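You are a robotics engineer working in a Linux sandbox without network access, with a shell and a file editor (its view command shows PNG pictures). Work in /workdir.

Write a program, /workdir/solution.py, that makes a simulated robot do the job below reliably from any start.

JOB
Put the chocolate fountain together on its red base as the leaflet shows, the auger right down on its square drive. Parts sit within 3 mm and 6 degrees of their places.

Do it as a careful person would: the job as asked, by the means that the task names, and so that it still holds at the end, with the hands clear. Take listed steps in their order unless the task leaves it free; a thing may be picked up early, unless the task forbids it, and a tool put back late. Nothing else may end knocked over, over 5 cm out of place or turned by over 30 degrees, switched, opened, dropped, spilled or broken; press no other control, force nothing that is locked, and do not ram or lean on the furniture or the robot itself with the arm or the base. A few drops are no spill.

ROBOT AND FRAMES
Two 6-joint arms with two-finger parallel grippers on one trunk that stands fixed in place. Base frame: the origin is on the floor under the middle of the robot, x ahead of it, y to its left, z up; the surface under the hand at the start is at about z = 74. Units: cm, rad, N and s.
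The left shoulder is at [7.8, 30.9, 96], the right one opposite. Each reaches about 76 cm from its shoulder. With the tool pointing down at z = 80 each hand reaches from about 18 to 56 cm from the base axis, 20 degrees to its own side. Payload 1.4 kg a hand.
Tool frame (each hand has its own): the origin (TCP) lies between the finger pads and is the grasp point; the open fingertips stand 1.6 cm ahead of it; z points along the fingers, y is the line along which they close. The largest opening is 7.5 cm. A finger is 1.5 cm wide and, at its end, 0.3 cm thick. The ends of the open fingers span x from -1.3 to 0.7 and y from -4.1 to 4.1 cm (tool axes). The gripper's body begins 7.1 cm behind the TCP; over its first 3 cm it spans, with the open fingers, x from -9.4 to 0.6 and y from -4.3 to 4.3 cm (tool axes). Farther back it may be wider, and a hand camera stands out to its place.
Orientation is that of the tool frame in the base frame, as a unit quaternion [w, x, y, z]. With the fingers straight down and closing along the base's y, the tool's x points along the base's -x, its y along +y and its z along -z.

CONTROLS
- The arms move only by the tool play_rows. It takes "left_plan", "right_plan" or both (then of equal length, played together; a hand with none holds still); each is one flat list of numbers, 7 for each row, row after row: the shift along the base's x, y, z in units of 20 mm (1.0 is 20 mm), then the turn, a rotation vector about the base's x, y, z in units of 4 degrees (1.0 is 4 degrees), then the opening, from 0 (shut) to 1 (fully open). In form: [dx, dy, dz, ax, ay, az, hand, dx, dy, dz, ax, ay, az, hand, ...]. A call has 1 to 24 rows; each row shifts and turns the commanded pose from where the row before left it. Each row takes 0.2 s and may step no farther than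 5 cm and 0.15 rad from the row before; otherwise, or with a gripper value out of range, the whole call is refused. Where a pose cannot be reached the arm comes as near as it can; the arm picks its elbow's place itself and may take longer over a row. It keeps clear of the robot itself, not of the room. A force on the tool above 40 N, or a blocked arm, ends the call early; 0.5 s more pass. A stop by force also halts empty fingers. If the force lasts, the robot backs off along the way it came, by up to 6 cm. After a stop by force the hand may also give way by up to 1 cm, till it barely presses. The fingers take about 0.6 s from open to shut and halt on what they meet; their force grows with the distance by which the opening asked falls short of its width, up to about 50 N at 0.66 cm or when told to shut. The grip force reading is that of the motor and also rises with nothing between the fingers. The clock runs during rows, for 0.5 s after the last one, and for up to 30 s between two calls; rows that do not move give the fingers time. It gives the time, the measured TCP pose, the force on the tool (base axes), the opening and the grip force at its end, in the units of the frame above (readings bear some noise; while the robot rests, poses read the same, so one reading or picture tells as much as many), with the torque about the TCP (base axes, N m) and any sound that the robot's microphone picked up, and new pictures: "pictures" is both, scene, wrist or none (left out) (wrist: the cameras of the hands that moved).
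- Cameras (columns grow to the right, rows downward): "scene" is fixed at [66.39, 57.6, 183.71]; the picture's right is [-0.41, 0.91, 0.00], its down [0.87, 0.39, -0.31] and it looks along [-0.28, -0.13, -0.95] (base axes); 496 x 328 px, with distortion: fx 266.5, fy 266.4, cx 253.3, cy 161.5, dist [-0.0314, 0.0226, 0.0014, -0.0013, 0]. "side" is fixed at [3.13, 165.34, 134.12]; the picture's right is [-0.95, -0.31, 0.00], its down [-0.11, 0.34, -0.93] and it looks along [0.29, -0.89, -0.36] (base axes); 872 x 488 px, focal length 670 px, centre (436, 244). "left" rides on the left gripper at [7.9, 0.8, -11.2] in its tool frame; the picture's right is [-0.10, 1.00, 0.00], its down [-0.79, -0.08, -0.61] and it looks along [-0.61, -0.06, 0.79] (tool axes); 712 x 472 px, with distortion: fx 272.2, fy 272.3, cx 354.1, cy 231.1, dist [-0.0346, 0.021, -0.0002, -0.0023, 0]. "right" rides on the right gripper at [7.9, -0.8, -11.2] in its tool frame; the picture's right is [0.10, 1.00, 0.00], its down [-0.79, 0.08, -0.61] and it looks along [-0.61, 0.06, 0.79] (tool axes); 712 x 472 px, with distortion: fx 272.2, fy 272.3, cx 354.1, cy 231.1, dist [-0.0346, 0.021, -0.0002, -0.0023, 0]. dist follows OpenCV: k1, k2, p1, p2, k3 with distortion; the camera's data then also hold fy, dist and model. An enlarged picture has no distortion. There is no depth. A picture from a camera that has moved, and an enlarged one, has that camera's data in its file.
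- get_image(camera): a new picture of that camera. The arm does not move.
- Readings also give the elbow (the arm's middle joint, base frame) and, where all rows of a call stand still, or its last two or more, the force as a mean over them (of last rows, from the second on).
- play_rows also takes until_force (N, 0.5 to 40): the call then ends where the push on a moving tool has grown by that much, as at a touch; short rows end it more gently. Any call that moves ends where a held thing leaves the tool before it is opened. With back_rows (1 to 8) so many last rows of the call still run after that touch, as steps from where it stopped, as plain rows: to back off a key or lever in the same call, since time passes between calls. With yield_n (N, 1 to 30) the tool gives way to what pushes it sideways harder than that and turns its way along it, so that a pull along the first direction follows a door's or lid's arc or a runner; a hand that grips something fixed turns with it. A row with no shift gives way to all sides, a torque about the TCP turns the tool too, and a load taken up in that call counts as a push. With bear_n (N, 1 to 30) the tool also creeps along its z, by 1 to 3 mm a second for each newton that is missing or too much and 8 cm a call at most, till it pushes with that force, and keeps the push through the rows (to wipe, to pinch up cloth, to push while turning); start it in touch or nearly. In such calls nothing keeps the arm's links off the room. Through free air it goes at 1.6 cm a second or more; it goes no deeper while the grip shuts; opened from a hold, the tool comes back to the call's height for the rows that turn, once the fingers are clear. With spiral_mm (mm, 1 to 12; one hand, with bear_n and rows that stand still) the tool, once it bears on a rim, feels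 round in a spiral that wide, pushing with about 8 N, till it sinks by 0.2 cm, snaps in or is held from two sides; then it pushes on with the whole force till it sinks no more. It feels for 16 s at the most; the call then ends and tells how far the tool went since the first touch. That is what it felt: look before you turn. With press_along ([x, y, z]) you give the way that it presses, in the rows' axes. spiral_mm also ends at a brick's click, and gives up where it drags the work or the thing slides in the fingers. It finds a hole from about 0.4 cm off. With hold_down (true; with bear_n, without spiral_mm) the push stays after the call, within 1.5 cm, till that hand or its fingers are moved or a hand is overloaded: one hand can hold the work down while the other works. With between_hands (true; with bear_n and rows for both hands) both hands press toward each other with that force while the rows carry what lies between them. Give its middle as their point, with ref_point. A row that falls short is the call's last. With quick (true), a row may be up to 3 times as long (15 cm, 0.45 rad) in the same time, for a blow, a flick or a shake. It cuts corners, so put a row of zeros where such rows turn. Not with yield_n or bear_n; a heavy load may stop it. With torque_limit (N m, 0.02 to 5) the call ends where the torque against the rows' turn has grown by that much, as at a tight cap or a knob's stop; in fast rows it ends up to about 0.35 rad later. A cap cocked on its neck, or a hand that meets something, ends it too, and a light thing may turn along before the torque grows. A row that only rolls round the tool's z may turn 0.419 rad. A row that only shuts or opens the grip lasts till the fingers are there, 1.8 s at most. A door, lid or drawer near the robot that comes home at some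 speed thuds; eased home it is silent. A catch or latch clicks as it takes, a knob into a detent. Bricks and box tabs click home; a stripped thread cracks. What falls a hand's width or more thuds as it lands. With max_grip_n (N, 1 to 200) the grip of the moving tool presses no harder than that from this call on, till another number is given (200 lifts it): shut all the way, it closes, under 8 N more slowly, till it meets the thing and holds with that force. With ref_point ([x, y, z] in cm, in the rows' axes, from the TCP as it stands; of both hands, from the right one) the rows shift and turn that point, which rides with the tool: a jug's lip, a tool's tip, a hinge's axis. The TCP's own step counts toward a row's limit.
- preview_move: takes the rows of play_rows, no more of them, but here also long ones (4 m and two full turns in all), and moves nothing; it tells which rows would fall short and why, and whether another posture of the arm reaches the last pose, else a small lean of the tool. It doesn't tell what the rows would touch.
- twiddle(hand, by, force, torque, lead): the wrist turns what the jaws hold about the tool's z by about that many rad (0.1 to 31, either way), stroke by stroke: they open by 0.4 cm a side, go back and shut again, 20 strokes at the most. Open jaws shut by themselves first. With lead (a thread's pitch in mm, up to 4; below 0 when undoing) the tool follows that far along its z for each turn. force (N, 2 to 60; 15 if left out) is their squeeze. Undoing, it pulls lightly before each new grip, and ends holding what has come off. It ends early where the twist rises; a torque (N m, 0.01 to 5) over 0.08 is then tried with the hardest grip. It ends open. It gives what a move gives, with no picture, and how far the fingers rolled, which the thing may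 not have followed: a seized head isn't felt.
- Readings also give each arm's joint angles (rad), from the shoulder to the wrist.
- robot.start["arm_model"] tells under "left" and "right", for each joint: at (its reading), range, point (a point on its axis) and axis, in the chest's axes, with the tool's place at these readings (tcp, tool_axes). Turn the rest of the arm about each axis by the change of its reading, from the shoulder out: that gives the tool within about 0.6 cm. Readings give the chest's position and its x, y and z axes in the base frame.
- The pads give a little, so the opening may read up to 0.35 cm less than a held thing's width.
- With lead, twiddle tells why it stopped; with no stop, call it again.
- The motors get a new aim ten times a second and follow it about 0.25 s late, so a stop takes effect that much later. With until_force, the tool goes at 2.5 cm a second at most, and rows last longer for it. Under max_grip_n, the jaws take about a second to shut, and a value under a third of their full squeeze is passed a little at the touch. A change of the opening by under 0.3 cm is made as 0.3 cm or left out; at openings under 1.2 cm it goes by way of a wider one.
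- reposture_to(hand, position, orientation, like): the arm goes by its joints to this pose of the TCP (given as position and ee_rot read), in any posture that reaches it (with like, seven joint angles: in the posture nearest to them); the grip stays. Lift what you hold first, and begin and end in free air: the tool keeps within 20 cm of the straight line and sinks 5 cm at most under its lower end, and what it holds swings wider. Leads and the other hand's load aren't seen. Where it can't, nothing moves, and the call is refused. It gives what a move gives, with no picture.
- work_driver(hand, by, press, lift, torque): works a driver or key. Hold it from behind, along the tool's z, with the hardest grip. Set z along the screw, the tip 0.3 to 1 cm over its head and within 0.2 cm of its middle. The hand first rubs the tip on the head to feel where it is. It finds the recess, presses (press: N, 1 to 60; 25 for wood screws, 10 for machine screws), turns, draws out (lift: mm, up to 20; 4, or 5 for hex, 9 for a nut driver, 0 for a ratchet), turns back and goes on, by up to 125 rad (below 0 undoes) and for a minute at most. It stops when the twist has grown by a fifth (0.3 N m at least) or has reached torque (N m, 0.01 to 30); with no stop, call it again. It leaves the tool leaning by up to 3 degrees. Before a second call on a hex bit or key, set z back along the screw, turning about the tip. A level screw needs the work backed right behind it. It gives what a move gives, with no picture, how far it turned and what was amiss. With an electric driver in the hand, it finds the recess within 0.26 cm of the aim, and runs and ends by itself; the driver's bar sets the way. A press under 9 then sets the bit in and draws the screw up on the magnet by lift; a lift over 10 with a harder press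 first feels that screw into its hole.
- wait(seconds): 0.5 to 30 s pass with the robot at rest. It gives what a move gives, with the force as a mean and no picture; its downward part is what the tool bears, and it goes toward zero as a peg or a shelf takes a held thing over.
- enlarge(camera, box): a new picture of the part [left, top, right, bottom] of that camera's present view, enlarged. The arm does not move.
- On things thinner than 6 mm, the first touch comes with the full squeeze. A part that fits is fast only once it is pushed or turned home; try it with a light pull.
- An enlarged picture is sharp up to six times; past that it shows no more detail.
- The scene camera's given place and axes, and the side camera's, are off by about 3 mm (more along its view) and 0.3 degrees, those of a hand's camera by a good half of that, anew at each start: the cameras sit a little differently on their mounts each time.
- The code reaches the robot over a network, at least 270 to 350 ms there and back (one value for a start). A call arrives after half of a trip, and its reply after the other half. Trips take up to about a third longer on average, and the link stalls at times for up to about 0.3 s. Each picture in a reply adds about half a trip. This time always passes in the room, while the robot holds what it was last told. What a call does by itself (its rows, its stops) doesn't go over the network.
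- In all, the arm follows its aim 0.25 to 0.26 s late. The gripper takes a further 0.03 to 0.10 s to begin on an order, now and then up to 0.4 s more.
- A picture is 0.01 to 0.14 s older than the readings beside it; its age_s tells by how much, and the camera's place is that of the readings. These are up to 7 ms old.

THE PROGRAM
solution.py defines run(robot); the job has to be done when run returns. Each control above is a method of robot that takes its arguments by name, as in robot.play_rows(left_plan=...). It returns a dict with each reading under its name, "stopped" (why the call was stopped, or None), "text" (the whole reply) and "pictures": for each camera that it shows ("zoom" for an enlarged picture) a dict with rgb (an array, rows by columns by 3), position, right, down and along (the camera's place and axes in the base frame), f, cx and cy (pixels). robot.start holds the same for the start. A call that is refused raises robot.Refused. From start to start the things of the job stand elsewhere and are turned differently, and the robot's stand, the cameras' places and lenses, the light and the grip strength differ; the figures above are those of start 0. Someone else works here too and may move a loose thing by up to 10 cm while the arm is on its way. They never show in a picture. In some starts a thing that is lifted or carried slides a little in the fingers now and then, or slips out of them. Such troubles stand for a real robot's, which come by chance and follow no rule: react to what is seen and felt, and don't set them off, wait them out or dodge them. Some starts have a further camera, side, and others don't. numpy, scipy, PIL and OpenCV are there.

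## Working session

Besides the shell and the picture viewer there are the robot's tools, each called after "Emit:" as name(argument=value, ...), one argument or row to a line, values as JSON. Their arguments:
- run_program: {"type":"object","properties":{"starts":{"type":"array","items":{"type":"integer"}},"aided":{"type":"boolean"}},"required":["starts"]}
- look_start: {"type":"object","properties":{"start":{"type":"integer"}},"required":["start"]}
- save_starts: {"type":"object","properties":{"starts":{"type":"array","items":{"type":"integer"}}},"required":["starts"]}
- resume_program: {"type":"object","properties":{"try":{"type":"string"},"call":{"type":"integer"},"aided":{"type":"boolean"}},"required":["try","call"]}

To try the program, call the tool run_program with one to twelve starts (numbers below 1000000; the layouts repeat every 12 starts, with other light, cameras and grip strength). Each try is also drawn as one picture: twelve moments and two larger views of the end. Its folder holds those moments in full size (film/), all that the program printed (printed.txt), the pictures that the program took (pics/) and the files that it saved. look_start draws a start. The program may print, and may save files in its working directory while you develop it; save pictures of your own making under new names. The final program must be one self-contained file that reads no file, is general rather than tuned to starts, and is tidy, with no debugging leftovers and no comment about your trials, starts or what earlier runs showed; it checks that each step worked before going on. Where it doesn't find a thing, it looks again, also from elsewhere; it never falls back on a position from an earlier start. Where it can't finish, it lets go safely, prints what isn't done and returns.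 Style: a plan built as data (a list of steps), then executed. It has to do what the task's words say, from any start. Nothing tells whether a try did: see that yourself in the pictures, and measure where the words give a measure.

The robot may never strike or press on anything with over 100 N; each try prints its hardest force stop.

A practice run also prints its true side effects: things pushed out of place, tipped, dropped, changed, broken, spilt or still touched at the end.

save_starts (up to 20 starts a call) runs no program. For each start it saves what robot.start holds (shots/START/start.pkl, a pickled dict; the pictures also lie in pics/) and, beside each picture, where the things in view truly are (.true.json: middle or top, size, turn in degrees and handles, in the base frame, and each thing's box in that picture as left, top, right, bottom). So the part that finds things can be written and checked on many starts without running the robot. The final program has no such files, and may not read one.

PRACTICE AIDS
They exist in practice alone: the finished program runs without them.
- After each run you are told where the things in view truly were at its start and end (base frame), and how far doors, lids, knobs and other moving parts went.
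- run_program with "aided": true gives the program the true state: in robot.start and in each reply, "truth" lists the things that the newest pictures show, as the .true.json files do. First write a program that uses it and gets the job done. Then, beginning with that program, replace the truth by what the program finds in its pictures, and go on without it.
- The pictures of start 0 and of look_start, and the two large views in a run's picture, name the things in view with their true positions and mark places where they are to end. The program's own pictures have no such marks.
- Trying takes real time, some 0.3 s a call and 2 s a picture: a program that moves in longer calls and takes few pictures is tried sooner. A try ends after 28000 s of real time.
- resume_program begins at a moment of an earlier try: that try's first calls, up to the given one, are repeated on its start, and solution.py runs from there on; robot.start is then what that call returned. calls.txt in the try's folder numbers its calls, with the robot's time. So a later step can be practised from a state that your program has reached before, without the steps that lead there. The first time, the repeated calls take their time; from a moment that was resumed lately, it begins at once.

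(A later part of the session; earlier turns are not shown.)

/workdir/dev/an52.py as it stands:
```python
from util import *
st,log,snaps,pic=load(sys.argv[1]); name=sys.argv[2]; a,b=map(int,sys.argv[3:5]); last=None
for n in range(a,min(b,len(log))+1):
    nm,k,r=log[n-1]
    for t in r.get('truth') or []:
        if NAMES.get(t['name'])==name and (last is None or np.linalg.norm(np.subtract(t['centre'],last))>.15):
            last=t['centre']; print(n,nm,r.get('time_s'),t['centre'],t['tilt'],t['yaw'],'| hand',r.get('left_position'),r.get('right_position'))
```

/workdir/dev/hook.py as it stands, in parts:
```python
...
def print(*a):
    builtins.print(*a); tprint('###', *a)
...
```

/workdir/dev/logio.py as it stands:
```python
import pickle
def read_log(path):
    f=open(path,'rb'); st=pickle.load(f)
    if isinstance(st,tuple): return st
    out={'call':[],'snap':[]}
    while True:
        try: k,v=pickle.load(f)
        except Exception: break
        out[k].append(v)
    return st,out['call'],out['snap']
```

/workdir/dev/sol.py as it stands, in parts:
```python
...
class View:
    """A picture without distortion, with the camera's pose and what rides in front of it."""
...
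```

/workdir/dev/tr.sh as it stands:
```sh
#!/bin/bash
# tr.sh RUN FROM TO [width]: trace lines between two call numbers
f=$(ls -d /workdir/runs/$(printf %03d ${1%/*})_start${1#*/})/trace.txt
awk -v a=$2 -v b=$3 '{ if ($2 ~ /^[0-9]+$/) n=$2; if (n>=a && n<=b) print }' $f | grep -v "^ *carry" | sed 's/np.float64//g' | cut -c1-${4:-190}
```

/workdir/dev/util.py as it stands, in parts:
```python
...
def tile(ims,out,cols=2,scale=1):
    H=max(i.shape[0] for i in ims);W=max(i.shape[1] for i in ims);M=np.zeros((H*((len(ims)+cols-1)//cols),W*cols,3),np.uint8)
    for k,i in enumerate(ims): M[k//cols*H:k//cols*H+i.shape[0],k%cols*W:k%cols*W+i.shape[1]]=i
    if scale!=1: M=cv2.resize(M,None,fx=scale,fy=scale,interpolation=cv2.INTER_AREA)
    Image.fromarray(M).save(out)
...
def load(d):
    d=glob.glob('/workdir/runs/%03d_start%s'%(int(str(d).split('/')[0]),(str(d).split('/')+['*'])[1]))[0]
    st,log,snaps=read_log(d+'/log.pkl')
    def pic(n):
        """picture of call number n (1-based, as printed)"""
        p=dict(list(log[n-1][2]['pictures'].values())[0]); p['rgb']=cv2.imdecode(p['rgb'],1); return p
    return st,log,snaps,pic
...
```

Emit:
run_program(
  starts=[84,85,86,87,88,89,90,91,176,93,94,95],
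  aided=true,
)

```text
start 84: the program ran to its end; ended at 993 s after 529 calls; force stops 0; side effects: none; picture: runs/023_start84/film.png
truly, at the start (base frame, cm): fountain base middle [38.1, 51.8, 79.1], turned -83.0 degrees; fountain bowl middle [35.5, 72.9, 76.1], turned -176.0 degrees; fountain auger middle [27.3, 23.1, 83.2], turned -87.0 degrees; fountain tower middle [22.8, 52.8, 81.7], turned -172.0 degrees; large fountain tier middle [40.7, 34.6, 75.6], turned -90.0 degrees; middle fountain tier middle [48.8, 14.4, 75.6], turned -132.0 degrees; small fountain tier middle [58.2, 49.8, 75.6], turned -110.0 degrees; fountain crown middle [52.2, 83.7, 75.3], turned -61.0 degrees; peg board middle [27.0, 28.1, 75.1], turned -87.0 degrees
truly, at the end (base frame, cm): fountain base middle [38.1, 51.8, 79.1], turned -83.0 degrees; fountain bowl middle [38.5, 51.8, 83.1], turned 159.0 degrees; fountain auger middle [38.5, 51.8, 91.0], turned 6.0 degrees; fountain tower middle [38.6, 51.9, 89.1], turned 123.0 degrees; large fountain tier middle [38.5, 51.9, 86.9], turned -111.0 degrees; middle fountain tier middle [38.6, 51.9, 90.1], turned -77.0 degrees; small fountain tier middle [38.6, 51.9, 93.1], turned -166.0 degrees; fountain crown middle [38.6, 51.8, 97.1], turned -44.0 degrees; press barrel middle [28.5, -66.0, 79.0], turned -90.0 degrees; press piston middle [28.5, -55.0, 75.5], turned -90.0 degrees
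auger: the small has been moved
   STOPPED 438 stopped in row 7 (left hand): the held thing left the tool; the comman
small: the small is not where it was
real 1753s calls 529 cpu 343 {'play_rows': 666, 'get_image': 143, 'enlarge': 303, 'wait': 141}

start 85: the program ran to its end; ended at 652 s after 390 calls; force stops 0; side effects: none; picture: runs/023_start85/film.png
truly, at the start (base frame, cm): fountain base middle [39.4, 45.4, 79.1], turned -92.0 degrees; fountain bowl middle [30.4, 72.4, 76.1], turned -60.0 degrees; fountain auger middle [29.4, 15.2, 83.2], turned -85.0 degrees; fountain tower middle [26.4, 44.2, 81.7], turned -3.0 degrees; large fountain tier middle [47.8, 27.0, 75.6], turned -76.0 degrees; middle fountain tier middle [43.0, 4.1, 75.6], turned 27.0 degrees; small fountain tier middle [52.1, 60.4, 75.6], turned -82.0 degrees; fountain crown middle [54.1, 41.2, 75.3], turned 168.0 degrees; peg board middle [28.9, 20.1, 75.1], turned -85.0 degrees
truly, at the end (base frame, cm): fountain base middle [39.4, 45.4, 79.1], turned -92.0 degrees; fountain bowl middle [39.9, 45.4, 83.1], turned -95.0 degrees; fountain auger middle [39.9, 45.4, 91.0], turned -2.0 degrees; fountain tower middle [39.9, 45.4, 89.1], turned -37.0 degrees; large fountain tier middle [40.0, 45.5, 86.9], turned -31.0 degrees; middle fountain tier middle [40.0, 45.4, 90.1], turned 87.0 degrees; small fountain tier middle [40.0, 45.4, 93.1], turned -62.0 degrees; fountain crown middle [40.0, 45.4, 97.1], turned 94.0 degrees; press barrel middle [28.5, -71.0, 79.0], turned -90.0 degrees; press piston middle [28.5, -60.0, 75.5], turned -90.0 degrees; barrel seal middle [28.5, -49.0, 74.2], turned -90.0 degrees
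real 962s calls 390 cpu 67 {'play_rows': 524, 'get_image': 136, 'enlarge': 34, 'wait': 125}

start 86: the program ran to its end; ended at 497 s after 278 calls; force stops 0; side effects: fountain bowl on the floor; picture: runs/023_start86/film.png
truly, at the start (base frame, cm): fountain base middle [48.0, 9.7, 79.1], turned -132.0 degrees; fountain bowl middle [64.5, 26.2, 76.1], turned 38.0 degrees; fountain auger middle [22.9, -8.3, 83.2], turned -146.0 degrees; fountain tower middle [29.9, -6.7, 82.7], turned -142.0 degrees; large fountain tier middle [55.5, -18.7, 75.6], turned 54.0 degrees; middle fountain tier middle [36.3, -24.3, 75.6], turned -126.0 degrees; small fountain tier middle [64.1, -6.4, 75.6], turned -42.0 degrees; fountain crown middle [76.1, 10.3, 75.3], turned 43.0 degrees; peg board middle [27.0, -5.4, 75.1], turned -146.0 degrees
truly, at the end (base frame, cm): fountain base middle [41.0, 8.3, 79.1], turned -136.0 degrees; fountain bowl middle [28.4, 38.5, 2.1], turned -130.0 degrees; fountain auger middle [22.9, -8.3, 83.2], turned -146.0 degrees; fountain tower middle [29.9, -6.7, 82.7], turned -142.0 degrees; large fountain tier middle [55.5, -18.7, 75.6], turned 54.0 degrees; middle fountain tier middle [36.3, -24.3, 75.6], turned -126.0 degrees; small fountain tier middle [64.1, -6.4, 75.6], turned -42.0 degrees; fountain crown middle [51.0, -6.4, 75.3], turned 65.0 degrees; star die middle [-18.0, -66.8, 77.1], turned -135.0 degrees; leaflet middle [-1.5, -93.2, 87.3], turned -135.0 degrees; barrel seal middle [-21.6, -54.8, 74.2], turned -135.0 degrees; parts block middle [-21.6, -70.4, 75.5], turned -135.0 degrees
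bowl: the base is not where it was
   STOPPED 85 stopped in row 14 (left hand): the held thing left the tool; the comma
bowl: the bowl is not where it was
Not fitted: bowl, auger, tower, large, middle, small, crown (cannot find the bowl)
real 755s calls 278 cpu 92 {'play_rows': 262, 'get_image': 45, 'enlarge': 246, 'wait': 33}

start 87: the program ran to its end; ended at 719 s after 427 calls; force stops 0; side effects: none; picture: runs/023_start87/film.png
truly, at the start (base frame, cm): fountain base middle [51.5, 6.5, 79.1], turned -137.0 degrees; fountain bowl middle [66.6, 25.4, 76.1], turned -53.0 degrees; fountain auger middle [25.8, -5.8, 83.2], turned -138.0 degrees; fountain tower middle [43.3, 17.0, 81.7], turned -29.0 degrees; large fountain tier middle [41.3, -15.1, 75.6], turned -130.0 degrees; middle fountain tier middle [34.6, -35.8, 75.6], turned -20.0 degrees; small fountain tier middle [66.3, -7.0, 75.6], turned 131.0 degrees; fountain crown middle [72.9, 3.8, 75.3], turned 77.0 degrees; peg board middle [29.5, -2.5, 75.1], turned -138.0 degrees
truly, at the end (base frame, cm): fountain base middle [51.5, 6.5, 79.1], turned -137.0 degrees; fountain bowl middle [51.8, 6.2, 83.1], turned -74.0 degrees; fountain auger middle [51.8, 6.2, 91.0], turned -138.0 degrees; fountain tower middle [51.8, 6.2, 89.1], turned -36.0 degrees; large fountain tier middle [51.9, 6.2, 86.9], turned -107.0 degrees; middle fountain tier middle [51.9, 6.2, 90.1], turned 60.0 degrees; small fountain tier middle [51.9, 6.2, 93.1], turned 151.0 degrees; fountain crown middle [51.8, 6.1, 97.1], turned 68.0 degrees; leaflet middle [-1.5, -93.2, 87.3], turned -135.0 degrees; barrel seal middle [-21.6, -54.8, 74.2], turned -135.0 degrees
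real 1130s calls 427 cpu 72 {'play_rows': 658, 'get_image': 156, 'enlarge': 29, 'wait': 157}

start 88: the program ran to its end; ended at 1365 s after 526 calls; force stops 0; side effects: none; picture: runs/023_start88/film.png
truly, at the start (base frame, cm): fountain base middle [37.8, 45.4, 79.1], turned -86.0 degrees; fountain bowl middle [32.5, 70.1, 76.1], turned -86.0 degrees; fountain auger middle [29.2, 16.7, 83.2], turned -90.0 degrees; fountain tower middle [30.1, 22.1, 82.7], turned -106.0 degrees; large fountain tier middle [42.0, 28.0, 75.6], turned -91.0 degrees; middle fountain tier middle [56.9, 10.4, 75.6], turned 120.0 degrees; small fountain tier middle [57.9, 55.4, 75.6], turned -106.0 degrees; fountain crown middle [58.5, 71.1, 75.3], turned 85.0 degrees; peg board middle [29.2, 21.7, 75.1], turned -90.0 degrees
truly, at the end (base frame, cm): fountain base middle [37.8, 45.4, 79.1], turned -86.0 degrees; fountain bowl middle [32.5, 70.1, 76.1], turned -86.0 degrees; fountain auger middle [29.2, 16.7, 83.2], turned -90.0 degrees; fountain tower middle [30.1, 22.1, 82.7], turned -106.0 degrees; large fountain tier middle [42.0, 28.0, 75.6], turned -91.0 degrees; middle fountain tier middle [56.9, 10.4, 75.6], turned 120.0 degrees; small fountain tier middle [57.9, 55.4, 75.6], turned -106.0 degrees; fountain crown middle [58.5, 71.1, 75.3], turned 85.0 degrees; press barrel middle [28.5, -71.0, 79.0], turned -90.0 degrees; press piston middle [28.5, -60.0, 75.5], turned -90.0 degrees; barrel seal middle [28.5, -49.0, 74.2], turned -90.0 degrees
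bowl: the auger is not where it was
Not fitted: bowl, auger, tower, large, middle, small, crown (cannot find the auger)
real 2408s calls 526 cpu 913 {'play_rows': 233, 'get_image': 33, 'enlarge': 1058, 'wait': 13}

start 89: the program ran to its end; ended at 744 s after 438 calls; force stops 0; side effects: none; picture: runs/023_start89/film.png
truly, at the start (base frame, cm): fountain base middle [51.1, 6.6, 79.1], turned -137.0 degrees; fountain bowl middle [64.0, 25.0, 76.1], turned -135.0 degrees; fountain auger middle [25.0, -8.8, 83.2], turned -144.0 degrees; fountain tower middle [37.3, 11.7, 81.7], turned -160.0 degrees; large fountain tier middle [49.6, -18.9, 75.6], turned -144.0 degrees; middle fountain tier middle [30.4, -26.8, 75.6], turned -23.0 degrees; small fountain tier middle [71.6, 8.7, 75.6], turned 52.0 degrees; fountain crown middle [59.9, -4.0, 75.3], turned -38.0 degrees; peg board middle [29.0, -5.9, 75.1], turned -144.0 degrees
truly, at the end (base frame, cm): fountain base middle [51.1, 6.6, 79.1], turned -137.0 degrees; fountain bowl middle [51.5, 6.2, 83.1], turned -175.0 degrees; fountain auger middle [51.5, 6.3, 91.0], turned -137.0 degrees; fountain tower middle [51.5, 6.2, 89.1], turned -159.0 degrees; large fountain tier middle [51.5, 6.2, 86.9], turned -124.0 degrees; middle fountain tier middle [51.5, 6.2, 90.1], turned 6.0 degrees; small fountain tier middle [51.6, 6.2, 93.1], turned 67.0 degrees; fountain crown middle [51.5, 6.2, 97.1], turned -107.0 degrees; star die middle [-18.0, -66.8, 77.1], turned -135.0 degrees; leaflet middle [-1.5, -93.2, 87.3], turned -135.0 degrees; barrel seal middle [-21.6, -54.8, 74.2], turned -135.0 degrees; parts block middle [-21.6, -70.4, 75.5], turned -135.0 degrees
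real 1075s calls 438 cpu 71 {'play_rows': 618, 'get_image': 158, 'enlarge': 27, 'wait': 142}

start 90: the program ran to its end; ended at 727 s after 399 calls; force stops 0; side effects: none; picture: runs/023_start90/film.png
truly, at the start (base frame, cm): fountain base middle [51.9, 10.7, 79.1], turned 39.0 degrees; fountain bowl middle [67.6, 28.7, 76.1], turned -38.0 degrees; fountain auger middle [27.9, -6.1, 83.2], turned -137.0 degrees; fountain tower middle [35.1, 4.7, 82.7], turned 51.0 degrees; large fountain tier middle [46.0, -13.8, 75.6], turned 53.0 degrees; middle fountain tier middle [32.3, -24.1, 75.6], turned -140.0 degrees; small fountain tier middle [66.8, -5.7, 75.6], turned -74.0 degrees; fountain crown middle [77.7, 12.2, 75.3], turned 136.0 degrees; peg board middle [31.6, -2.6, 75.1], turned -137.0 degrees
truly, at the end (base frame, cm): fountain base middle [51.9, 10.7, 79.1], turned 39.0 degrees; fountain bowl middle [51.7, 11.1, 83.1], turned -58.0 degrees; fountain auger middle [51.7, 11.0, 91.0], turned -144.0 degrees; fountain tower middle [51.8, 11.1, 89.1], turned 71.0 degrees; large fountain tier middle [51.8, 11.1, 86.9], turned 83.0 degrees; middle fountain tier middle [51.8, 11.0, 90.1], turned -99.0 degrees; small fountain tier middle [51.8, 11.2, 93.1], turned -64.0 degrees; fountain crown middle [51.8, 11.1, 97.1], turned 154.0 degrees; leaflet middle [-1.5, -93.2, 87.3], turned -135.0 degrees
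real 1036s calls 399 cpu 69 {'play_rows': 590, 'get_image': 143, 'enlarge': 31, 'wait': 130}

start 91: the program ran to its end; ended at 732 s after 427 calls; force stops 0; side effects: none; picture: runs/023_start91/film.png
truly, at the start (base frame, cm): fountain base middle [50.8, 9.1, 79.1], turned -153.0 degrees; fountain bowl middle [65.5, 29.1, 76.1], turned 169.0 degrees; fountain auger middle [25.7, -5.8, 83.2], turned -132.0 degrees; fountain tower middle [36.5, -10.5, 81.7], turned -136.0 degrees; large fountain tier middle [46.0, -18.9, 75.6], turned -39.0 degrees; middle fountain tier middle [31.0, -32.0, 75.6], turned -162.0 degrees; small fountain tier middle [69.0, -0.3, 75.6], turned -9.0 degrees; fountain crown middle [79.7, 19.5, 75.3], turned 136.0 degrees; peg board middle [29.1, -2.1, 75.1], turned -132.0 degrees
truly, at the end (base frame, cm): fountain base middle [50.8, 9.1, 79.1], turned -153.0 degrees; fountain bowl middle [51.1, 8.7, 83.1], turned 142.0 degrees; fountain auger middle [51.0, 8.7, 91.0], turned -64.0 degrees; fountain tower middle [51.1, 8.6, 89.1], turned -110.0 degrees; large fountain tier middle [51.2, 8.6, 86.9], turned -14.0 degrees; middle fountain tier middle [51.2, 8.6, 90.1], turned -112.0 degrees; small fountain tier middle [51.1, 8.7, 93.1], turned 1.0 degrees; fountain crown middle [51.1, 8.7, 97.1], turned 69.0 degrees; leaflet middle [-1.5, -93.2, 87.3], turned -135.0 degrees; parts block middle [-21.6, -70.4, 75.5], turned -135.0 degrees
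real 1114s calls 427 cpu 73 {'play_rows': 658, 'get_image': 154, 'enlarge': 28, 'wait': 150}

start 176: the program ran to its end; ended at 1379 s after 905 calls; force stops 0; side effects: none; picture: runs/023_start176/film.png
truly, at the start (base frame, cm): fountain base middle [46.9, 8.8, 79.1], turned -134.0 degrees; fountain bowl middle [65.7, 29.3, 76.1], turned 164.0 degrees; fountain auger middle [27.2, -6.2, 83.2], turned -164.0 degrees; fountain tower middle [33.1, -24.3, 76.2], turned 177.0 degrees; large fountain tier middle [54.5, -17.1, 75.6], turned 119.0 degrees; middle fountain tier middle [24.2, -22.1, 75.6], turned 136.0 degrees; small fountain tier middle [68.8, 2.8, 75.6], turned -6.0 degrees; fountain crown middle [79.8, 19.3, 75.3], turned -39.0 degrees; peg board middle [32.0, -4.9, 75.1], turned -164.0 degrees
truly, at the end (base frame, cm): fountain base middle [46.9, 8.8, 79.1], turned -134.0 degrees; fountain bowl middle [47.3, 8.5, 83.1], turned 133.0 degrees; fountain auger middle [47.2, 8.5, 91.0], turned -134.0 degrees; fountain tower middle [47.3, 8.6, 89.1], turned 33.0 degrees; large fountain tier middle [47.3, 8.6, 86.9], turned 150.0 degrees; middle fountain tier middle [15.4, -24.4, 75.6], turned 141.0 degrees; small fountain tier middle [68.8, 2.8, 75.6], turned -6.0 degrees; fountain crown middle [62.0, 32.7, 75.3], turned 8.0 degrees; star die middle [-18.0, -66.8, 77.1], turned -135.0 degrees; leaflet middle [-1.5, -93.2, 87.3], turned -135.0 degrees; barrel seal middle [-21.6, -54.8, 74.2], turned -135.0 degrees; parts block middle [-21.6, -70.4, 75.5], turned -135.0 degrees
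bowl: the crown is out of reach for that grasp
auger: the auger has been moved
middle: the middle has been moved
middle: the middle cannot be taken as it seems to lie
middle: the middle cannot be taken as it seems to lie
middle: the middle cannot be taken as it seems to lie
middle: the middle cannot be taken as it seems to lie
middle: the middle cannot be taken as it seems to lie
middle: the middle cannot be taken as it seems to lie
middle: the middle cannot be taken as it seems to lie
middle: the middle cannot be taken as it seems to lie
middle: the middle cannot be taken as it seems to lie
middle: the middle cannot be taken as it seems to lie
middle: the middle cannot be taken as it seems to lie
Not fitted: middle, small, crown (too many setbacks)
real 2045s calls 905 cpu 247 {'play_rows': 768, 'get_image': 161, 'enlarge': 670, 'wait': 107}

start 93: the program ran to its end; ended at 675 s after 426 calls; force stops 0; side effects: none; picture: runs/023_start93/film.png
truly, at the start (base frame, cm): fountain base middle [40.2, 46.8, 79.1], turned -85.0 degrees; fountain bowl middle [38.3, 78.7, 76.1], turned -77.0 degrees; fountain auger middle [33.2, 16.6, 83.2], turned -91.0 degrees; fountain tower middle [31.0, 23.3, 82.7], turned -71.0 degrees; large fountain tier middle [52.9, 27.9, 75.6], turned -117.0 degrees; middle fountain tier middle [53.1, 9.6, 75.6], turned -76.0 degrees; small fountain tier middle [58.9, 50.2, 75.6], turned -63.0 degrees; fountain crown middle [58.2, 78.1, 75.3], turned 77.0 degrees; peg board middle [33.3, 21.6, 75.1], turned -91.0 degrees
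truly, at the end (base frame, cm): fountain base middle [40.2, 46.8, 79.1], turned -85.0 degrees; fountain bowl middle [40.7, 46.8, 83.1], turned -101.0 degrees; fountain auger middle [40.7, 46.8, 91.0], turned -85.0 degrees; fountain tower middle [40.7, 46.9, 89.1], turned 4.0 degrees; large fountain tier middle [40.8, 46.9, 86.9], turned -122.0 degrees; middle fountain tier middle [40.8, 46.9, 90.1], turned -26.0 degrees; small fountain tier middle [40.8, 46.9, 93.1], turned -125.0 degrees; fountain crown middle [40.8, 46.8, 97.1], turned 67.0 degrees
bowl: the bowl is not where it was
   STOPPED 317 stopped in row 6 (left hand): the held thing left the tool; the comman
small: the small is not where it was
real 1010s calls 426 cpu 66 {'play_rows': 578, 'get_image': 145, 'enlarge': 36, 'wait': 130}

start 94: the program ran to its end; ended at 854 s after 506 calls; force stops 0; side effects: none; picture: runs/023_start94/film.png
truly, at the start (base frame, cm): fountain base middle [51.1, 6.9, 79.1], turned -136.0 degrees; fountain bowl middle [63.6, 27.8, 76.1], turned -84.0 degrees; fountain auger middle [26.9, -7.4, 83.2], turned -160.0 degrees; fountain tower middle [41.0, 17.0, 81.7], turned 178.0 degrees; large fountain tier middle [48.6, -17.8, 75.6], turned 52.0 degrees; middle fountain tier middle [36.9, -30.7, 75.6], turned 127.0 degrees; small fountain tier middle [63.9, -3.8, 75.6], turned 174.0 degrees; fountain crown middle [73.0, 8.0, 75.3], turned -134.0 degrees; peg board middle [31.6, -5.7, 75.1], turned -160.0 degrees
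truly, at the end (base frame, cm): fountain base middle [51.1, 6.9, 79.1], turned -136.0 degrees; fountain bowl middle [51.4, 6.6, 83.1], turned -109.0 degrees; fountain auger middle [51.4, 6.6, 91.0], turned -139.0 degrees; fountain tower middle [51.5, 6.6, 89.1], turned 168.0 degrees; large fountain tier middle [51.5, 6.6, 86.9], turned 72.0 degrees; middle fountain tier middle [51.5, 6.6, 90.1], turned 162.0 degrees; small fountain tier middle [51.5, 6.6, 93.1], turned 164.0 degrees; fountain crown middle [51.5, 6.6, 97.1], turned 173.0 degrees; star die middle [-18.0, -66.8, 77.1], turned -135.0 degrees; leaflet middle [-1.5, -93.2, 87.3], turned -135.0 degrees; barrel seal middle [-21.6, -54.8, 74.2], turned -135.0 degrees; parts block middle [-21.6, -70.4, 75.5], turned -135.0 degrees
real 1311s calls 506 cpu 84 {'play_rows': 791, 'get_image': 167, 'enlarge': 31, 'wait': 164}

start 95: the program ran to its end; ended at 773 s after 459 calls; force stops 0; side effects: none; picture: runs/023_start95/film.png
truly, at the start (base frame, cm): fountain base middle [53.6, 8.4, 79.1], turned 137.0 degrees; fountain bowl middle [69.0, 24.9, 76.1], turned -146.0 degrees; fountain auger middle [24.4, -9.0, 83.2], turned -134.0 degrees; fountain tower middle [34.1, 10.3, 81.7], turned -176.0 degrees; large fountain tier middle [51.6, -16.4, 75.6], turned -138.0 degrees; middle fountain tier middle [40.1, -26.7, 75.6], turned -126.0 degrees; small fountain tier middle [64.3, -7.7, 75.6], turned -155.0 degrees; fountain crown middle [71.4, 0.7, 75.3], turned -75.0 degrees; peg board middle [27.9, -5.4, 75.1], turned -134.0 degrees
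truly, at the end (base frame, cm): fountain base middle [53.6, 8.4, 79.1], turned 137.0 degrees; fountain bowl middle [53.4, 8.1, 83.1], turned -156.0 degrees; fountain auger middle [53.4, 8.1, 91.0], turned -134.0 degrees; fountain tower middle [53.5, 8.1, 89.1], turned -166.0 degrees; large fountain tier middle [53.5, 8.0, 86.9], turned -103.0 degrees; middle fountain tier middle [53.5, 8.0, 90.1], turned -91.0 degrees; small fountain tier middle [53.5, 8.1, 93.1], turned -135.0 degrees; fountain crown middle [53.5, 8.0, 97.1], turned 27.0 degrees; leaflet middle [-1.5, -93.2, 87.3], turned -135.0 degrees; parts block middle [-21.6, -70.4, 75.5], turned -135.0 degrees
real 1166s calls 459 cpu 77 {'play_rows': 675, 'get_image': 154, 'enlarge': 34, 'wait': 149}
```

```bash
cd /workdir && dev/tr.sh 23/86 55 100 200 | grep -v -E "carry" | head -40; cd dev; python3 an52.py 23/86 bowl 1 100 | cut -c1-150; python3 an52.py 23/86 base 1 100 | cut -c1-150
```

```text
  look 55 l w2.17 [43.6, -6.5, 81.1] corr [-0.02, -0.01, -0.13] 0.09deg crown:0.70/223 small:0.76/195 large:0.84/150 board:0.96/88 tower:0.93/66 middle:0.00/0
take 55 t=102 bowl left t38 c1.6 w3.3
  look 60 l w5.47 [62.1, 26.5, 82.1] corr [-0.08, -0.15, 0.01] 0.09deg bowl:0.68/525
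  look 63 l w5.47 [63.2, 26.7, 78.9] corr [0.02, 0.0, 0.03] 0.02deg bowl:0.66/586
  look 68 l w5.47 [63.2, 26.7, 76.2] corr [0.04, 0.02, 0.0] 0.06deg bowl:0.70/531
  look 72 l w3.19 [62.4, 26.8, 77.5] corr [0.01, 0.02, 0.01] 0.01deg bowl:0.68/504
      held bowl off seat [15.32, 17.14, -5.76] moved [-0.02, 0.22, -0.02] 0.4deg err[-0.85, 0.5, 0.08] tilt 1.9/2 | err[6.2, 1.84, -0.01]
seat 72 t=132 left bowl
  look 75 l w3.15 [37.5, 14.4, 89.5] corr [-0.0, -0.0, -0.01] 0.06deg bowl:0.66/501 tower:0.74/115 middle:0.73/83 board:0.95/79
      held bowl off seat [-9.5, 4.61, 6.18] moved [-0.02, 0.02, -0.02] 0.2deg err[-0.7, 0.24, 0.12] tilt 1.0/1 | err[6.2, 1.84, -0.01]
thread 76 t=142 left bowl  10.0 0.13
  look 78 l w3.15 [46.5, 10.1, 86.9] corr [-0.08, 0.05, -0.03] 0.17deg bowl:0.68/502 base:0.21/135 middle:0.94/34 large:0.90/26
      held bowl off seat [-0.52, 0.24, 3.61] moved [0.0, -0.0, 0.0] 0.0deg err[-0.8, 0.47, 0.05] tilt 1.6/1 | err[6.2, 1.84, -0.01]
chase 78 t=144 base  True
  hunt 78 base False 2.0s [(43, 7, 0.25), (47, 10, 0.21), (46, 7, 0.15), (45, 3, 0.12), (42, 6, 0.15)] 
### bowl: the base is not where it was
park 79 t=148 left 95
park 81 t=158 right 95
  hunt 83 base True 3.9s [(40, 8, 0.89)] err[-0.78, 0.34, -0.01] tilt 0.1/0
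seat 83 t=158 left bowl
###    STOPPED 85 stopped in row 14 (left hand): the held thing left the tool; the comma
### bowl: the bowl is not where it was
park 86 t=170 left 95
park 88 t=178 right 95
  hunt 94 bowl False 9.3s [(22, 15, 0.2), (33, 26, 0.16), (19, 3, 0.16), (30, 16, 0.16), (27, 20, 0.19)] 
  hunt 99 bowl False 9.7s [(41, -8, 0.13), (23, -48, 0.11), (27, -52, 0.1), (25, -20, 0.13), (81, -6, 0.16)] 
park 99 t=178 left 135
park 100 t=190 right 135
1 play_rows 3.4 [64.5, 26.2, 76.1] 0 38.0 | hand [29.79, 48.11, 111.02] [31.12, -12.63, 98.5]
69 play_rows 127.9 [64.5, 26.4, 76.1] 0 38.0 | hand [64.26, 26.27, 76.87] [3.4, -59.66, 111.17]
70 play_rows 130.2 [63.7, 26.5, 77.2] 2 38.0 | hand [63.53, 26.36, 78.24] [3.4, -59.66, 111.17]
73 play_rows 137.6 [38.8, 14.2, 89.1] 1 17.0 | hand [38.5, 13.71, 90.11] [3.39, -59.7, 111.15]
76 play_rows 142.4 [47.8, 9.6, 86.6] 1 17.0 | hand [47.6, 9.28, 87.57] [3.39, -59.7, 111.15]
79 play_rows 147.9 [47.6, 9.7, 87.3] 2 17.0 | hand [47.41, 9.38, 88.41] [3.39, -59.71, 111.15]
80 play_rows 152.9 [36.6, 52.1, 99.4] 2 80.0 | hand [36.35, 52.43, 100.28] [3.39, -59.71, 111.15]
81 play_rows 157.6 [3.8, 59.3, 110.6] 2 138.0 | hand [2.97, 59.68, 111.9] [3.39, -59.72, 111.15]
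84 play_rows 164.7 [32.7, 44.3, 99.0] 1 72.0 | hand [32.46, 44.61, 100.63] [3.38, -59.72, 111.15]
85 play_rows 168.4 [27.0, 18.5, 27.1] 77 41.0 | hand [33.05, 13.28, 90.5] [3.38, -59.72, 111.15]
86 play_rows 169.9 [28.4, 38.5, 2.1] 0 -130.0 | hand [33.06, 13.3, 90.51] [3.38, -59.72, 111.15]
1 play_rows 3.4 [48.0, 9.7, 79.1] 0 -132.0 | hand [29.79, 48.11, 111.02] [31.12, -12.63, 98.5]
28 play_rows 55.6 [43.0, 8.7, 79.1] 0 -136.0 | hand [58.86, 9.24, 91.88] [3.43, -59.57, 111.05]
29 wait 57.1 [41.0, 8.3, 79.1] 0 -136.0 | hand [58.87, 9.23, 91.91] [3.43, -59.57, 111.05]
```

```bash
cd /workdir && dev/tr.sh 23/88 0 130 250 | grep -v -E "carry" | head -34; grep -E "hunt|look " runs/023_start88/trace.txt | tail -n +22 | cut -c1-130 | head -30
```

```text
park 0 t=0 left 95
park 2 t=7 right 95
  hunt 6 base True 2.6s [(37, 45, 0.89)] err[-1.19, -0.16, -0.01] tilt 0.1/0
  hunt 7 bowl True 3.3s [(31, 70, 0.63)] err[-1.1, -0.26, -0.07] tilt 0.1/0
  hunt 8 large True 2.1s [(41, 28, 0.86)] err[-1.26, -0.19, -0.01] tilt 0.1/0
  hunt 9 middle True 2.0s [(55, 10, 0.87)] err[-1.4, -0.14, -0.01] tilt 0.1/0
  hunt 10 small True 2.1s [(57, 55, 0.84)] err[-1.3, -0.24, -0.01] tilt 0.1/0
  hunt 15 board True 6.6s [(56, -26, 0.58), (59, -26, 0.57), (28, 22, 0.51), (36, 48, 0.12), (26, 27, 0.22)] err[27.25, -47.27, 0.05] tilt 0.0/0 yaw -90
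  hunt 25 auger False 20.6s [(60, -19, 0.22), (54, -19, 0.08), (44, -19, 0.09), (48, -19, 0.08), (45, -14, 0.07), (58, -20, 0.29), (58, -20, 0.24), (75, -18, 0.13), (43, -21, 0.23), (60, -18, 0.18)] 
  hunt 35 auger False 106.1s [(54, 71, 0.25), (66, 60, 0.25), (25, 31, 0.24), (23, 65, 0.16), (39, 52, 0.26), (68, 87, 0.4), (68, 88, 0.38), (29, 21, 0.34), (23, 31, 0.22), (25, 15, 0.34)] 
  hunt 45 tower False 31.9s [(65, 76, 0.27), (26, 30, 0.23), (53, 71, 0.22), (67, 76, 0.21), (68, 56, 0.27), (49, -19, 0.21), (27, 17, 0.34), (69, -21, 0.25), (40, 31, 0.41), (33, -19, 0.2)] 
  hunt 46 crown True 2.5s [(57, 71, 0.82)] err[-1.3, -0.31, 0.04] tilt 0.1/0
park 46 t=18 left 135
park 47 t=91 right 135
  hunt 59 auger False 22.7s [(60, -19, 0.19), (60, -19, 0.21), (52, -18, 0.08), (51, -17, 0.08), (54, -15, 0.08), (56, -17, 0.09), (48, -18, 0.07), (49, -18, 0.08), (51, -22, 0.07), (51, -22, 0.08), (57, -20, 0.26), (57, -20, 0.26), (40, -18, 0.22), 
  hunt 69 auger False 84.9s [(30, 45, 0.33), (30, 47, 0.35), (60, -19, 0.22), (60, -19, 0.21), (67, 86, 0.21), (68, 87, 0.25), (54, 71, 0.24), (56, 70, 0.3), (24, 65, 0.16), (23, 66, 0.2), (68, 46, 0.39), (68, 46, 0.4), (68, 85, 0.39), (67, 87, 0.4),
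  hunt 79 tower False 49.1s [(65, 76, 0.27), (66, 76, 0.29), (68, 77, 0.22), (67, 77, 0.3), (26, 30, 0.25), (29, 29, 0.3), (25, 66, 0.15), (27, 65, 0.2), (23, -8, 0.11), (21, -7, 0.15), (49, -19, 0.21), (49, -19, 0.21), (40, 31, 0.4), (40, 30, 0.46),
park 79 t=94 left 60
park 80 t=166 right 60
  hunt 92 auger False 30.9s [(59, -20, 0.2), (60, -18, 0.17), (62, -19, 0.21), (62, -18, 0.23), (53, -19, 0.08), (53, -19, 0.1), (54, -15, 0.08), (54, -15, 0.08), (48, -17, 0.07), (47, -18, 0.08), (57, -19, 0.25), (57, -20, 0.24), (43, -20, 0.24), (4
  hunt 102 auger True 86.1s [(54, 71, 0.26), (55, 71, 0.34), (30, 79, 0.19), (31, 78, 0.19), (67, 86, 0.21), (68, 87, 0.27), (17, 0, 0.19), (18, 4, 0.26), (22, 68, 0.15), (22, 68, 0.14), (30, 8, 0.46), (30, 9, 0.44), (32, 14, 0.42), (30, 14, 0.66), (
  hunt 112 tower False 34.3s [(16, 5, 0.24), (16, 5, 0.27), (16, 0, 0.22), (16, 2, 0.28), (65, 76, 0.27), (66, 77, 0.28), (65, 58, 0.25), (65, 58, 0.27), (69, 57, 0.29), (70, 58, 0.32), (70, -21, 0.23), (69, -21, 0.22), (49, -19, 0.21), (49, -19, 0.2
  look 115 l w7.51 [24.9, 27.2, 98.4] corr [-1.04, 0.12, 0.2] 1.35deg large:0.66/238 base:0.85/114 middle:0.91/56
  hunt 125 tower False 44.6s [(60, 66, 0.2), (64, 70, 0.15), (64, 64, 0.16), (55, 60, 0.17), (64, 75, 0.14), (69, 80, 0.15), (69, 47, 0.22), (59, 68, 0.2), (69, 75, 0.29), (76, 47, 0.17)] 
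park 125 t=242 left
  hunt 157 tower False 55.5s [(69, 48, 0.19), (68, 49, 0.35), (50, -13, 0.18), (50, -13, 0.18), (65, 52, 0.15), (66, 54, 0.29), (6
  look 164 r w7.51 [27.5, 23.1, 95.3] corr [0.17, -0.02, 0.18] 0.34deg large:0.59/195 base:0.78/114
  hunt 174 tower False 52.9s [(48, 54, 0.18), (49, 52, 0.31), (23, 67, 0.14), (22, 68, 0.31), (28, 59, 0.2), (28, 58, 0.25), (69, 
  hunt 189 tower False 23.3s [(65, 76, 0.26), (28, 30, 0.21), (68, 57, 0.29), (53, 70, 0.21), (25, 65, 0.17), (69, -21, 0.24), (49
  hunt 199 tower True 22.8s [(16, 17, 0.26), (16, 18, 0.29), (16, 21, 0.3), (16, 21, 0.26), (65, 76, 0.27), (65, 76, 0.27), (16, 1
  look 203 l w7.51 [21.0, 11.8, 98.3] corr [0.12, -0.41, -0.23] 0.53deg auger:0.24/187 middle:0.87/157 large:0.71/41
  hunt 203 auger False 12.0s [(19, 21, 0.41), (19, 18, 0.32), (34, 22, 0.41), (19, 16, 0.33), (19, 12, 0.33), (18, 28, 0.46), (25,
  hunt 217 auger False 18.2s [(18, 26, 0.23), (25, 20, 0.27), (17, 22, 0.15), (25, 26, 0.25), (29, 21, 0.26), (29, 21, 0.34), (25,
  hunt 227 auger False 45.3s [(29, 48, 0.24), (60, -19, 0.21), (25, 77, 0.19), (54, 71, 0.23), (68, 86, 0.19), (76, -19, 0.32), (6
  hunt 240 auger False 25.4s [(25, 21, 0.27), (28, 18, 0.39), (25, 26, 0.22), (27, 24, 0.27), (18, 26, 0.23), (18, 30, 0.23), (18,
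  hunt 250 auger False 61.7s [(60, -19, 0.2), (60, -18, 0.2), (23, 66, 0.18), (23, 66, 0.23), (67, 86, 0.2), (69, 87, 0.22), (30, 
  hunt 263 auger False 25.6s [(17, 6, 0.19), (18, 6, 0.3), (17, 10, 0.3), (15, 8, 0.38), (29, 26, 0.29), (30, 27, 0.24), (35, 28, 
  hunt 273 auger False 57.4s [(30, 23, 0.3), (30, 22, 0.25), (23, 66, 0.16), (23, 66, 0.18), (17, 5, 0.18), (15, 3, 0.3), (28, 77,
  look 277 l w7.51 [11.8, 14.1, 101.7] corr [-0.0, 0.02, -0.02] 0.07deg large:0.56/175 tower:0.40/45
  hunt 287 auger False 37.8s [(35, 17, 0.24), (44, 16, 0.17), (38, 17, 0.2), (28, 16, 0.61), (43, 11, 0.09), (35, 16, 0.23), (49, 
  hunt 297 auger False 88.0s [(62, 54, 0.2), (58, 66, 0.19), (61, 70, 0.19), (67, 53, 0.2), (66, 44, 0.16), (61, -20, 0.18), (32, 
  look 303 r w7.51 [29.5, -7.6, 99.1] corr [-0.07, 0.04, 0.12] 0.78deg middle:0.78/153
  hunt 313 auger False 44.6s [(29, 8, 0.21), (30, 11, 0.22), (29, 5, 0.18), (28, 13, 0.27), (30, 2, 0.16), (25, 14, 0.2), (31, 17,
  hunt 323 auger False 76.0s [(18, 55, 0.16), (32, 52, 0.21), (65, 44, 0.2), (70, 43, 0.14), (68, 50, 0.21), (70, 53, 0.28), (69, 
  look 329 l w7.51 [14.7, 22.8, 102.0] corr [0.06, -0.07, 0.06] 0.38deg large:0.84/194 base:0.91/60
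  hunt 339 auger False 46.0s [(36, 11, 0.18), (35, 12, 0.22), (33, 13, 0.27), (31, 15, 0.34), (44, 7, 0.12), (44, 7, 0.13), (23, 2
  hunt 349 auger False 74.3s [(32, -17, 0.14), (32, -16, 0.16), (68, 45, 0.15), (67, 46, 0.29), (60, 43, 0.11), (62, 45, 0.26), (3
  look 355 r w7.51 [11.3, 3.1, 98.9] corr [-0.01, 0.0, -0.01] 0.03deg tower:0.26/65
  hunt 365 auger False 41.0s [(40, 19, 0.06), (40, 21, 0.11), (38, 20, 0.1), (35, 23, 0.1), (30, 19, 0.33), (29, 17, 0.4), (39, 24
  hunt 375 auger False 79.5s [(70, 42, 0.16), (68, 45, 0.19), (65, 40, 0.16), (63, 40, 0.17), (67, 53, 0.28), (67, 53, 0.33), (63,
  hunt 389 auger False 18.6s [(25, 20, 0.25), (30, 21, 0.25), (25, 25, 0.24), (19, 9, 0.14), (18, 26, 0.23), (27, 21, 0.31), (29, 
  hunt 399 auger False 52.9s [(22, 68, 0.19), (54, 71, 0.25), (60, -19, 0.19), (67, 86, 0.2), (30, 45, 0.31), (68, 56, 0.4), (68, 
  hunt 412 auger False 23.8s [(17, 21, 0.25), (17, 23, 0.25), (17, 18, 0.17), (18, 21, 0.23), (18, 13, 0.13), (18, 16, 0.23), (25,
  hunt 422 auger False 52.3s [(29, 48, 0.24), (30, 46, 0.41), (17, 17, 0.17), (18, 19, 0.25), (68, 86, 0.18), (68, 87, 0.3), (25, 
  look 426 l w7.51 [11.9, 14.3, 101.6] corr [-0.04, -0.01, -0.04] 0.21deg large:0.58/175 tower:0.42/52
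```

```bash
cd /workdir/dev && python3 - <<'E'
from util import *
st,log,snaps,pic=load('23/88')
ims=[cv2.resize(pic(5)['rgb'],None,fx=1.45,fy=1.45,interpolation=cv2.INTER_CUBIC)]
for n in (11,13,33,115,203):
    print(n,log[n-1][0],log[n-1][1]); p=pic(n)['rgb']; ims.append(cv2.resize(p,(719,476)))
tile(ims,'/tmp/a.png',2)
print(View(pic(5)).grain,View(pic(13)).grain,View(pic(115)).grain)
E
```

```text
11 enlarge {'camera': 'scene', 'box': [337, 0, 471, 88]}
13 enlarge {'camera': 'scene', 'box': [269, 96, 444, 211]}
33 enlarge {'camera': 'scene', 'box': [326, 97, 426, 163]}
115 get_image {'camera': 'left'}
203 get_image {'camera': 'left'}
2.2115641057491304 2.0574441075325014 2.0900665640830995
```

View /tmp/a.png

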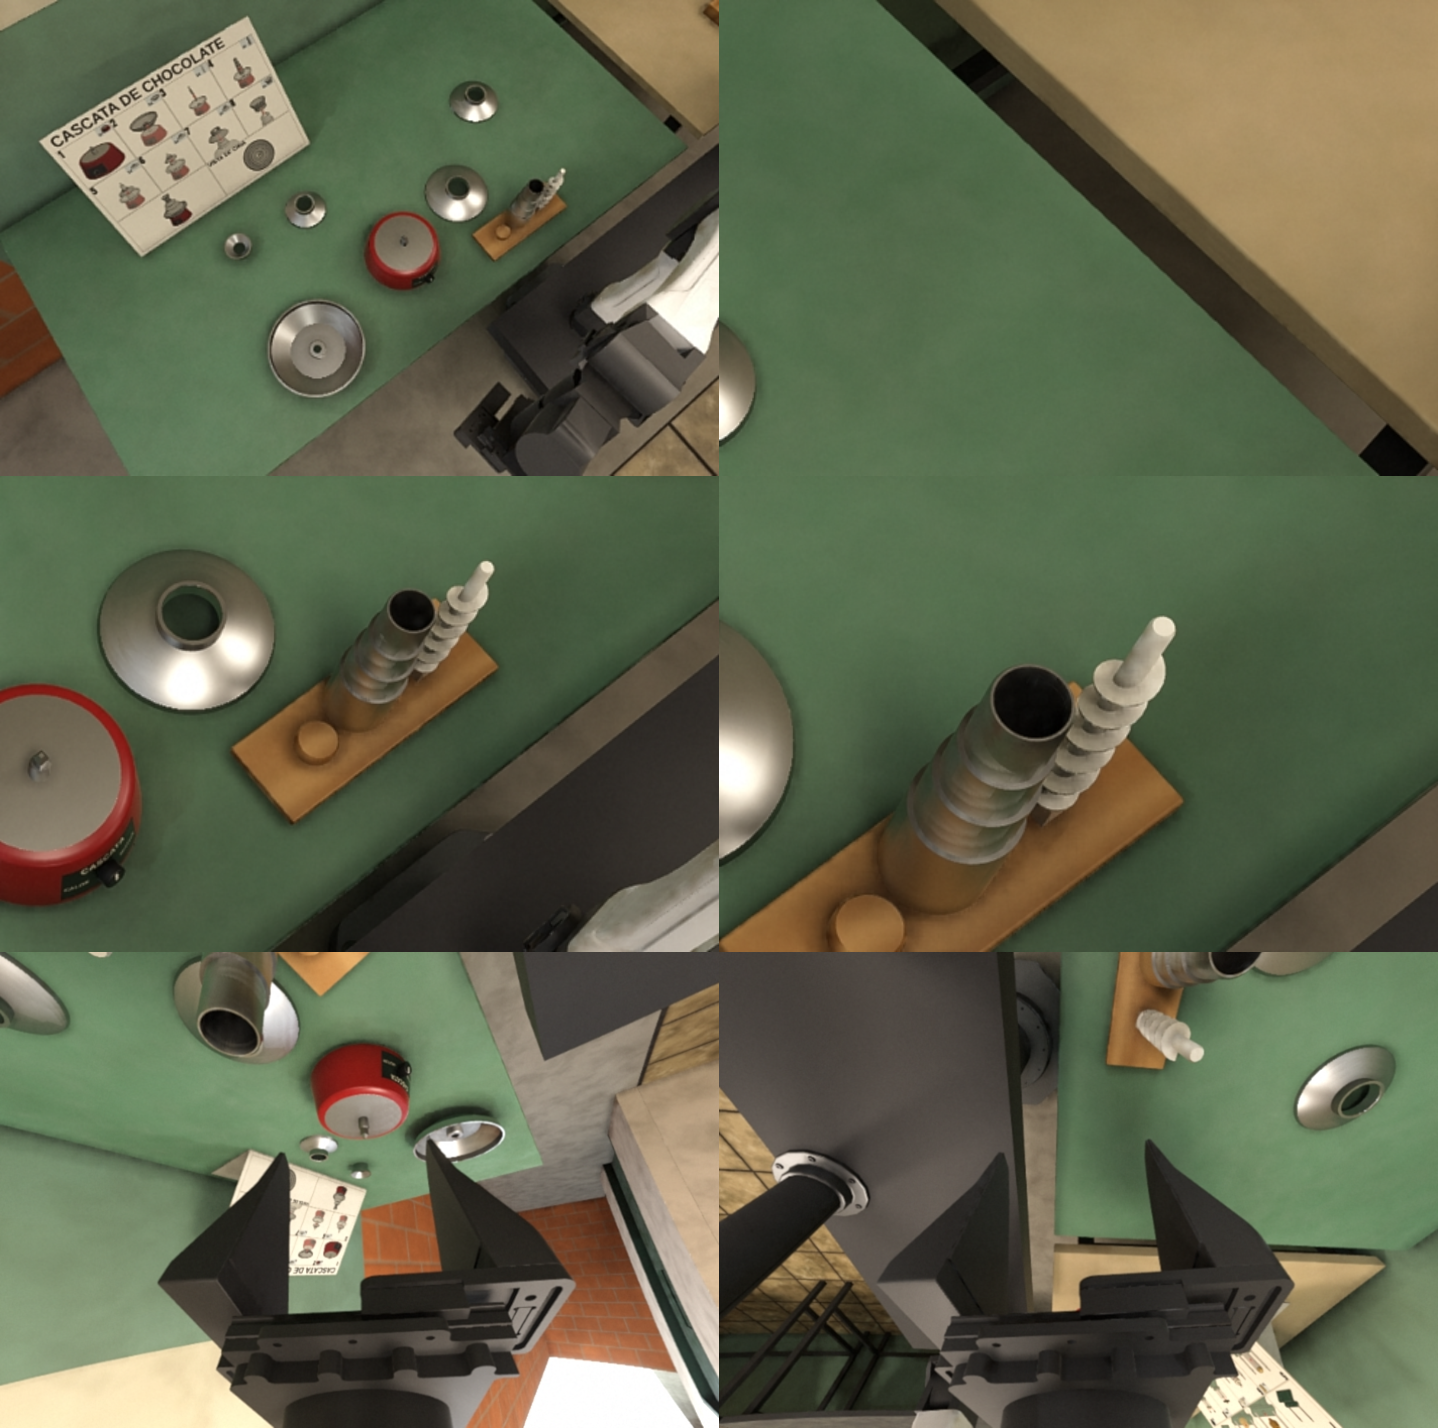

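```bash
cd /workdir && dev/tr.sh 23/84 430 480 260 | grep -v -E "carry" | head -14; cd dev; python3 an52.py 23/84 small 400 470 | cut -c1-150 | head -5; python3 an52.py 23/176 middle 1 900 | cut -c1-150; python3 - <<'E'
from util import *
ims=[]
for run,a,b in (('23/176',0,0),('23/84',438,470)):
    st,log,snaps,pic=load(run)
    ns=[i+1 for i,l in enumerate(log) if l[0]=='get_image' and l[1]['camera']=='scene' and i>a]
    n=ns[-1] if not a else ns[0]; print(run,ns)
    ims.append(cv2.resize(pic(n)['rgb'],None,fx=1.5,fy=1.5,interpolation=cv2.INTER_CUBIC)); ims.append(cv2.resize(pic(n+1)['rgb'],(744,492)))
tile(ims,'/tmp/a.png',2)
E
```

```text
  look 432 l w6.29 [54.4, 51.7, 80.2] corr [-0.05, 0.05, -0.0] 0.02deg small:0.78/369 middle:0.90/80 base:0.81/69 bowl:0.62/50 large:0.81/41
  look 436 l w6.29 [54.0, 52.2, 77.8] corr [0.01, -0.01, -0.01] 0.04deg small:0.75/390 base:0.90/57 bowl:0.00/0
###    STOPPED 438 stopped in row 7 (left hand): the held thing left the tool; the comman
### small: the small is not where it was
park 439 t=846 left 95
park 441 t=855 right 95
  hunt 443 small True 1.6s [(54, 53, 0.88)] err[0.08, 0.49, -0.0] tilt 0.0/0
take 443 t=855 small left t45 c2.9 w4.1
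  look 448 l w6.29 [53.6, 51.3, 84.0] corr [0.04, 0.01, 0.04] 0.05deg small:0.83/313 bowl:0.72/194 large:0.83/155 middle:0.83/125 base:0.86/65 tower:0.85/42
  look 451 l w6.29 [53.7, 51.9, 80.2] corr [-0.03, 0.04, -0.0] 0.08deg small:0.79/376 base:0.82/72 middle:0.91/72 bowl:0.69/48 large:0.81/39
  look 454 l w6.29 [53.7, 52.1, 77.8] corr [-0.03, 0.0, -0.02] 0.01deg small:0.75/390 base:0.89/59 bowl:0.00/0
  look 458 l w3.98 [53.4, 52.2, 79.6] corr [0.01, 0.0, 0.01] 0.08deg small:0.76/374 base:0.84/76 middle:0.96/72 bowl:0.69/68 large:0.69/46
      held small off seat [14.57, 0.41, -15.66] moved [-0.11, -0.11, 0.05] 0.3deg err[0.18, 0.53, 0.05] tilt 1.0/1 | err[0.15, 0.44, -0.03]
seat 458 t=883 left small
400 play_rows 783.0 [53.9, 52.4, 75.6] 0 -112.0 | hand [38.42, 51.42, 103.67] [3.82, -59.39, 111.12]
438 play_rows 844.0 [53.5, 52.3, 75.6] 0 -111.0 | hand [53.69, 52.29, 79.78] [3.82, -59.39, 111.12]
456 play_rows 881.5 [53.1, 52.2, 77.4] 1 -111.0 | hand [53.15, 52.27, 79.46] [3.82, -59.38, 111.1]
459 play_rows 887.5 [49.8, 36.3, 92.7] 13 -139.0 | hand [49.99, 36.58, 94.7] [3.82, -59.38, 111.1]
460 play_rows 891.0 [30.2, 46.1, 104.8] 1 -166.0 | hand [30.27, 45.81, 106.9] [3.82, -59.38, 111.1]
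1 play_rows 4.9 [24.2, -22.1, 75.6] 0 136.0 | hand [35.84, 27.4, 110.85] [25.46, -9.62, 101.76]
290 play_rows 514.6 [15.4, -24.4, 75.6] 0 141.0 | hand [24.71, -20.86, 77.52] [2.69, -61.04, 112.75]
23/176 [5, 298, 311, 324, 360, 373, 386, 422, 435, 448, 484, 497, 510, 546, 559, 572, 608, 621, 634, 670, 683, 696, 728, 741, 754, 786, 799, 812, 848, 861, 874]
23/84 [442]
```

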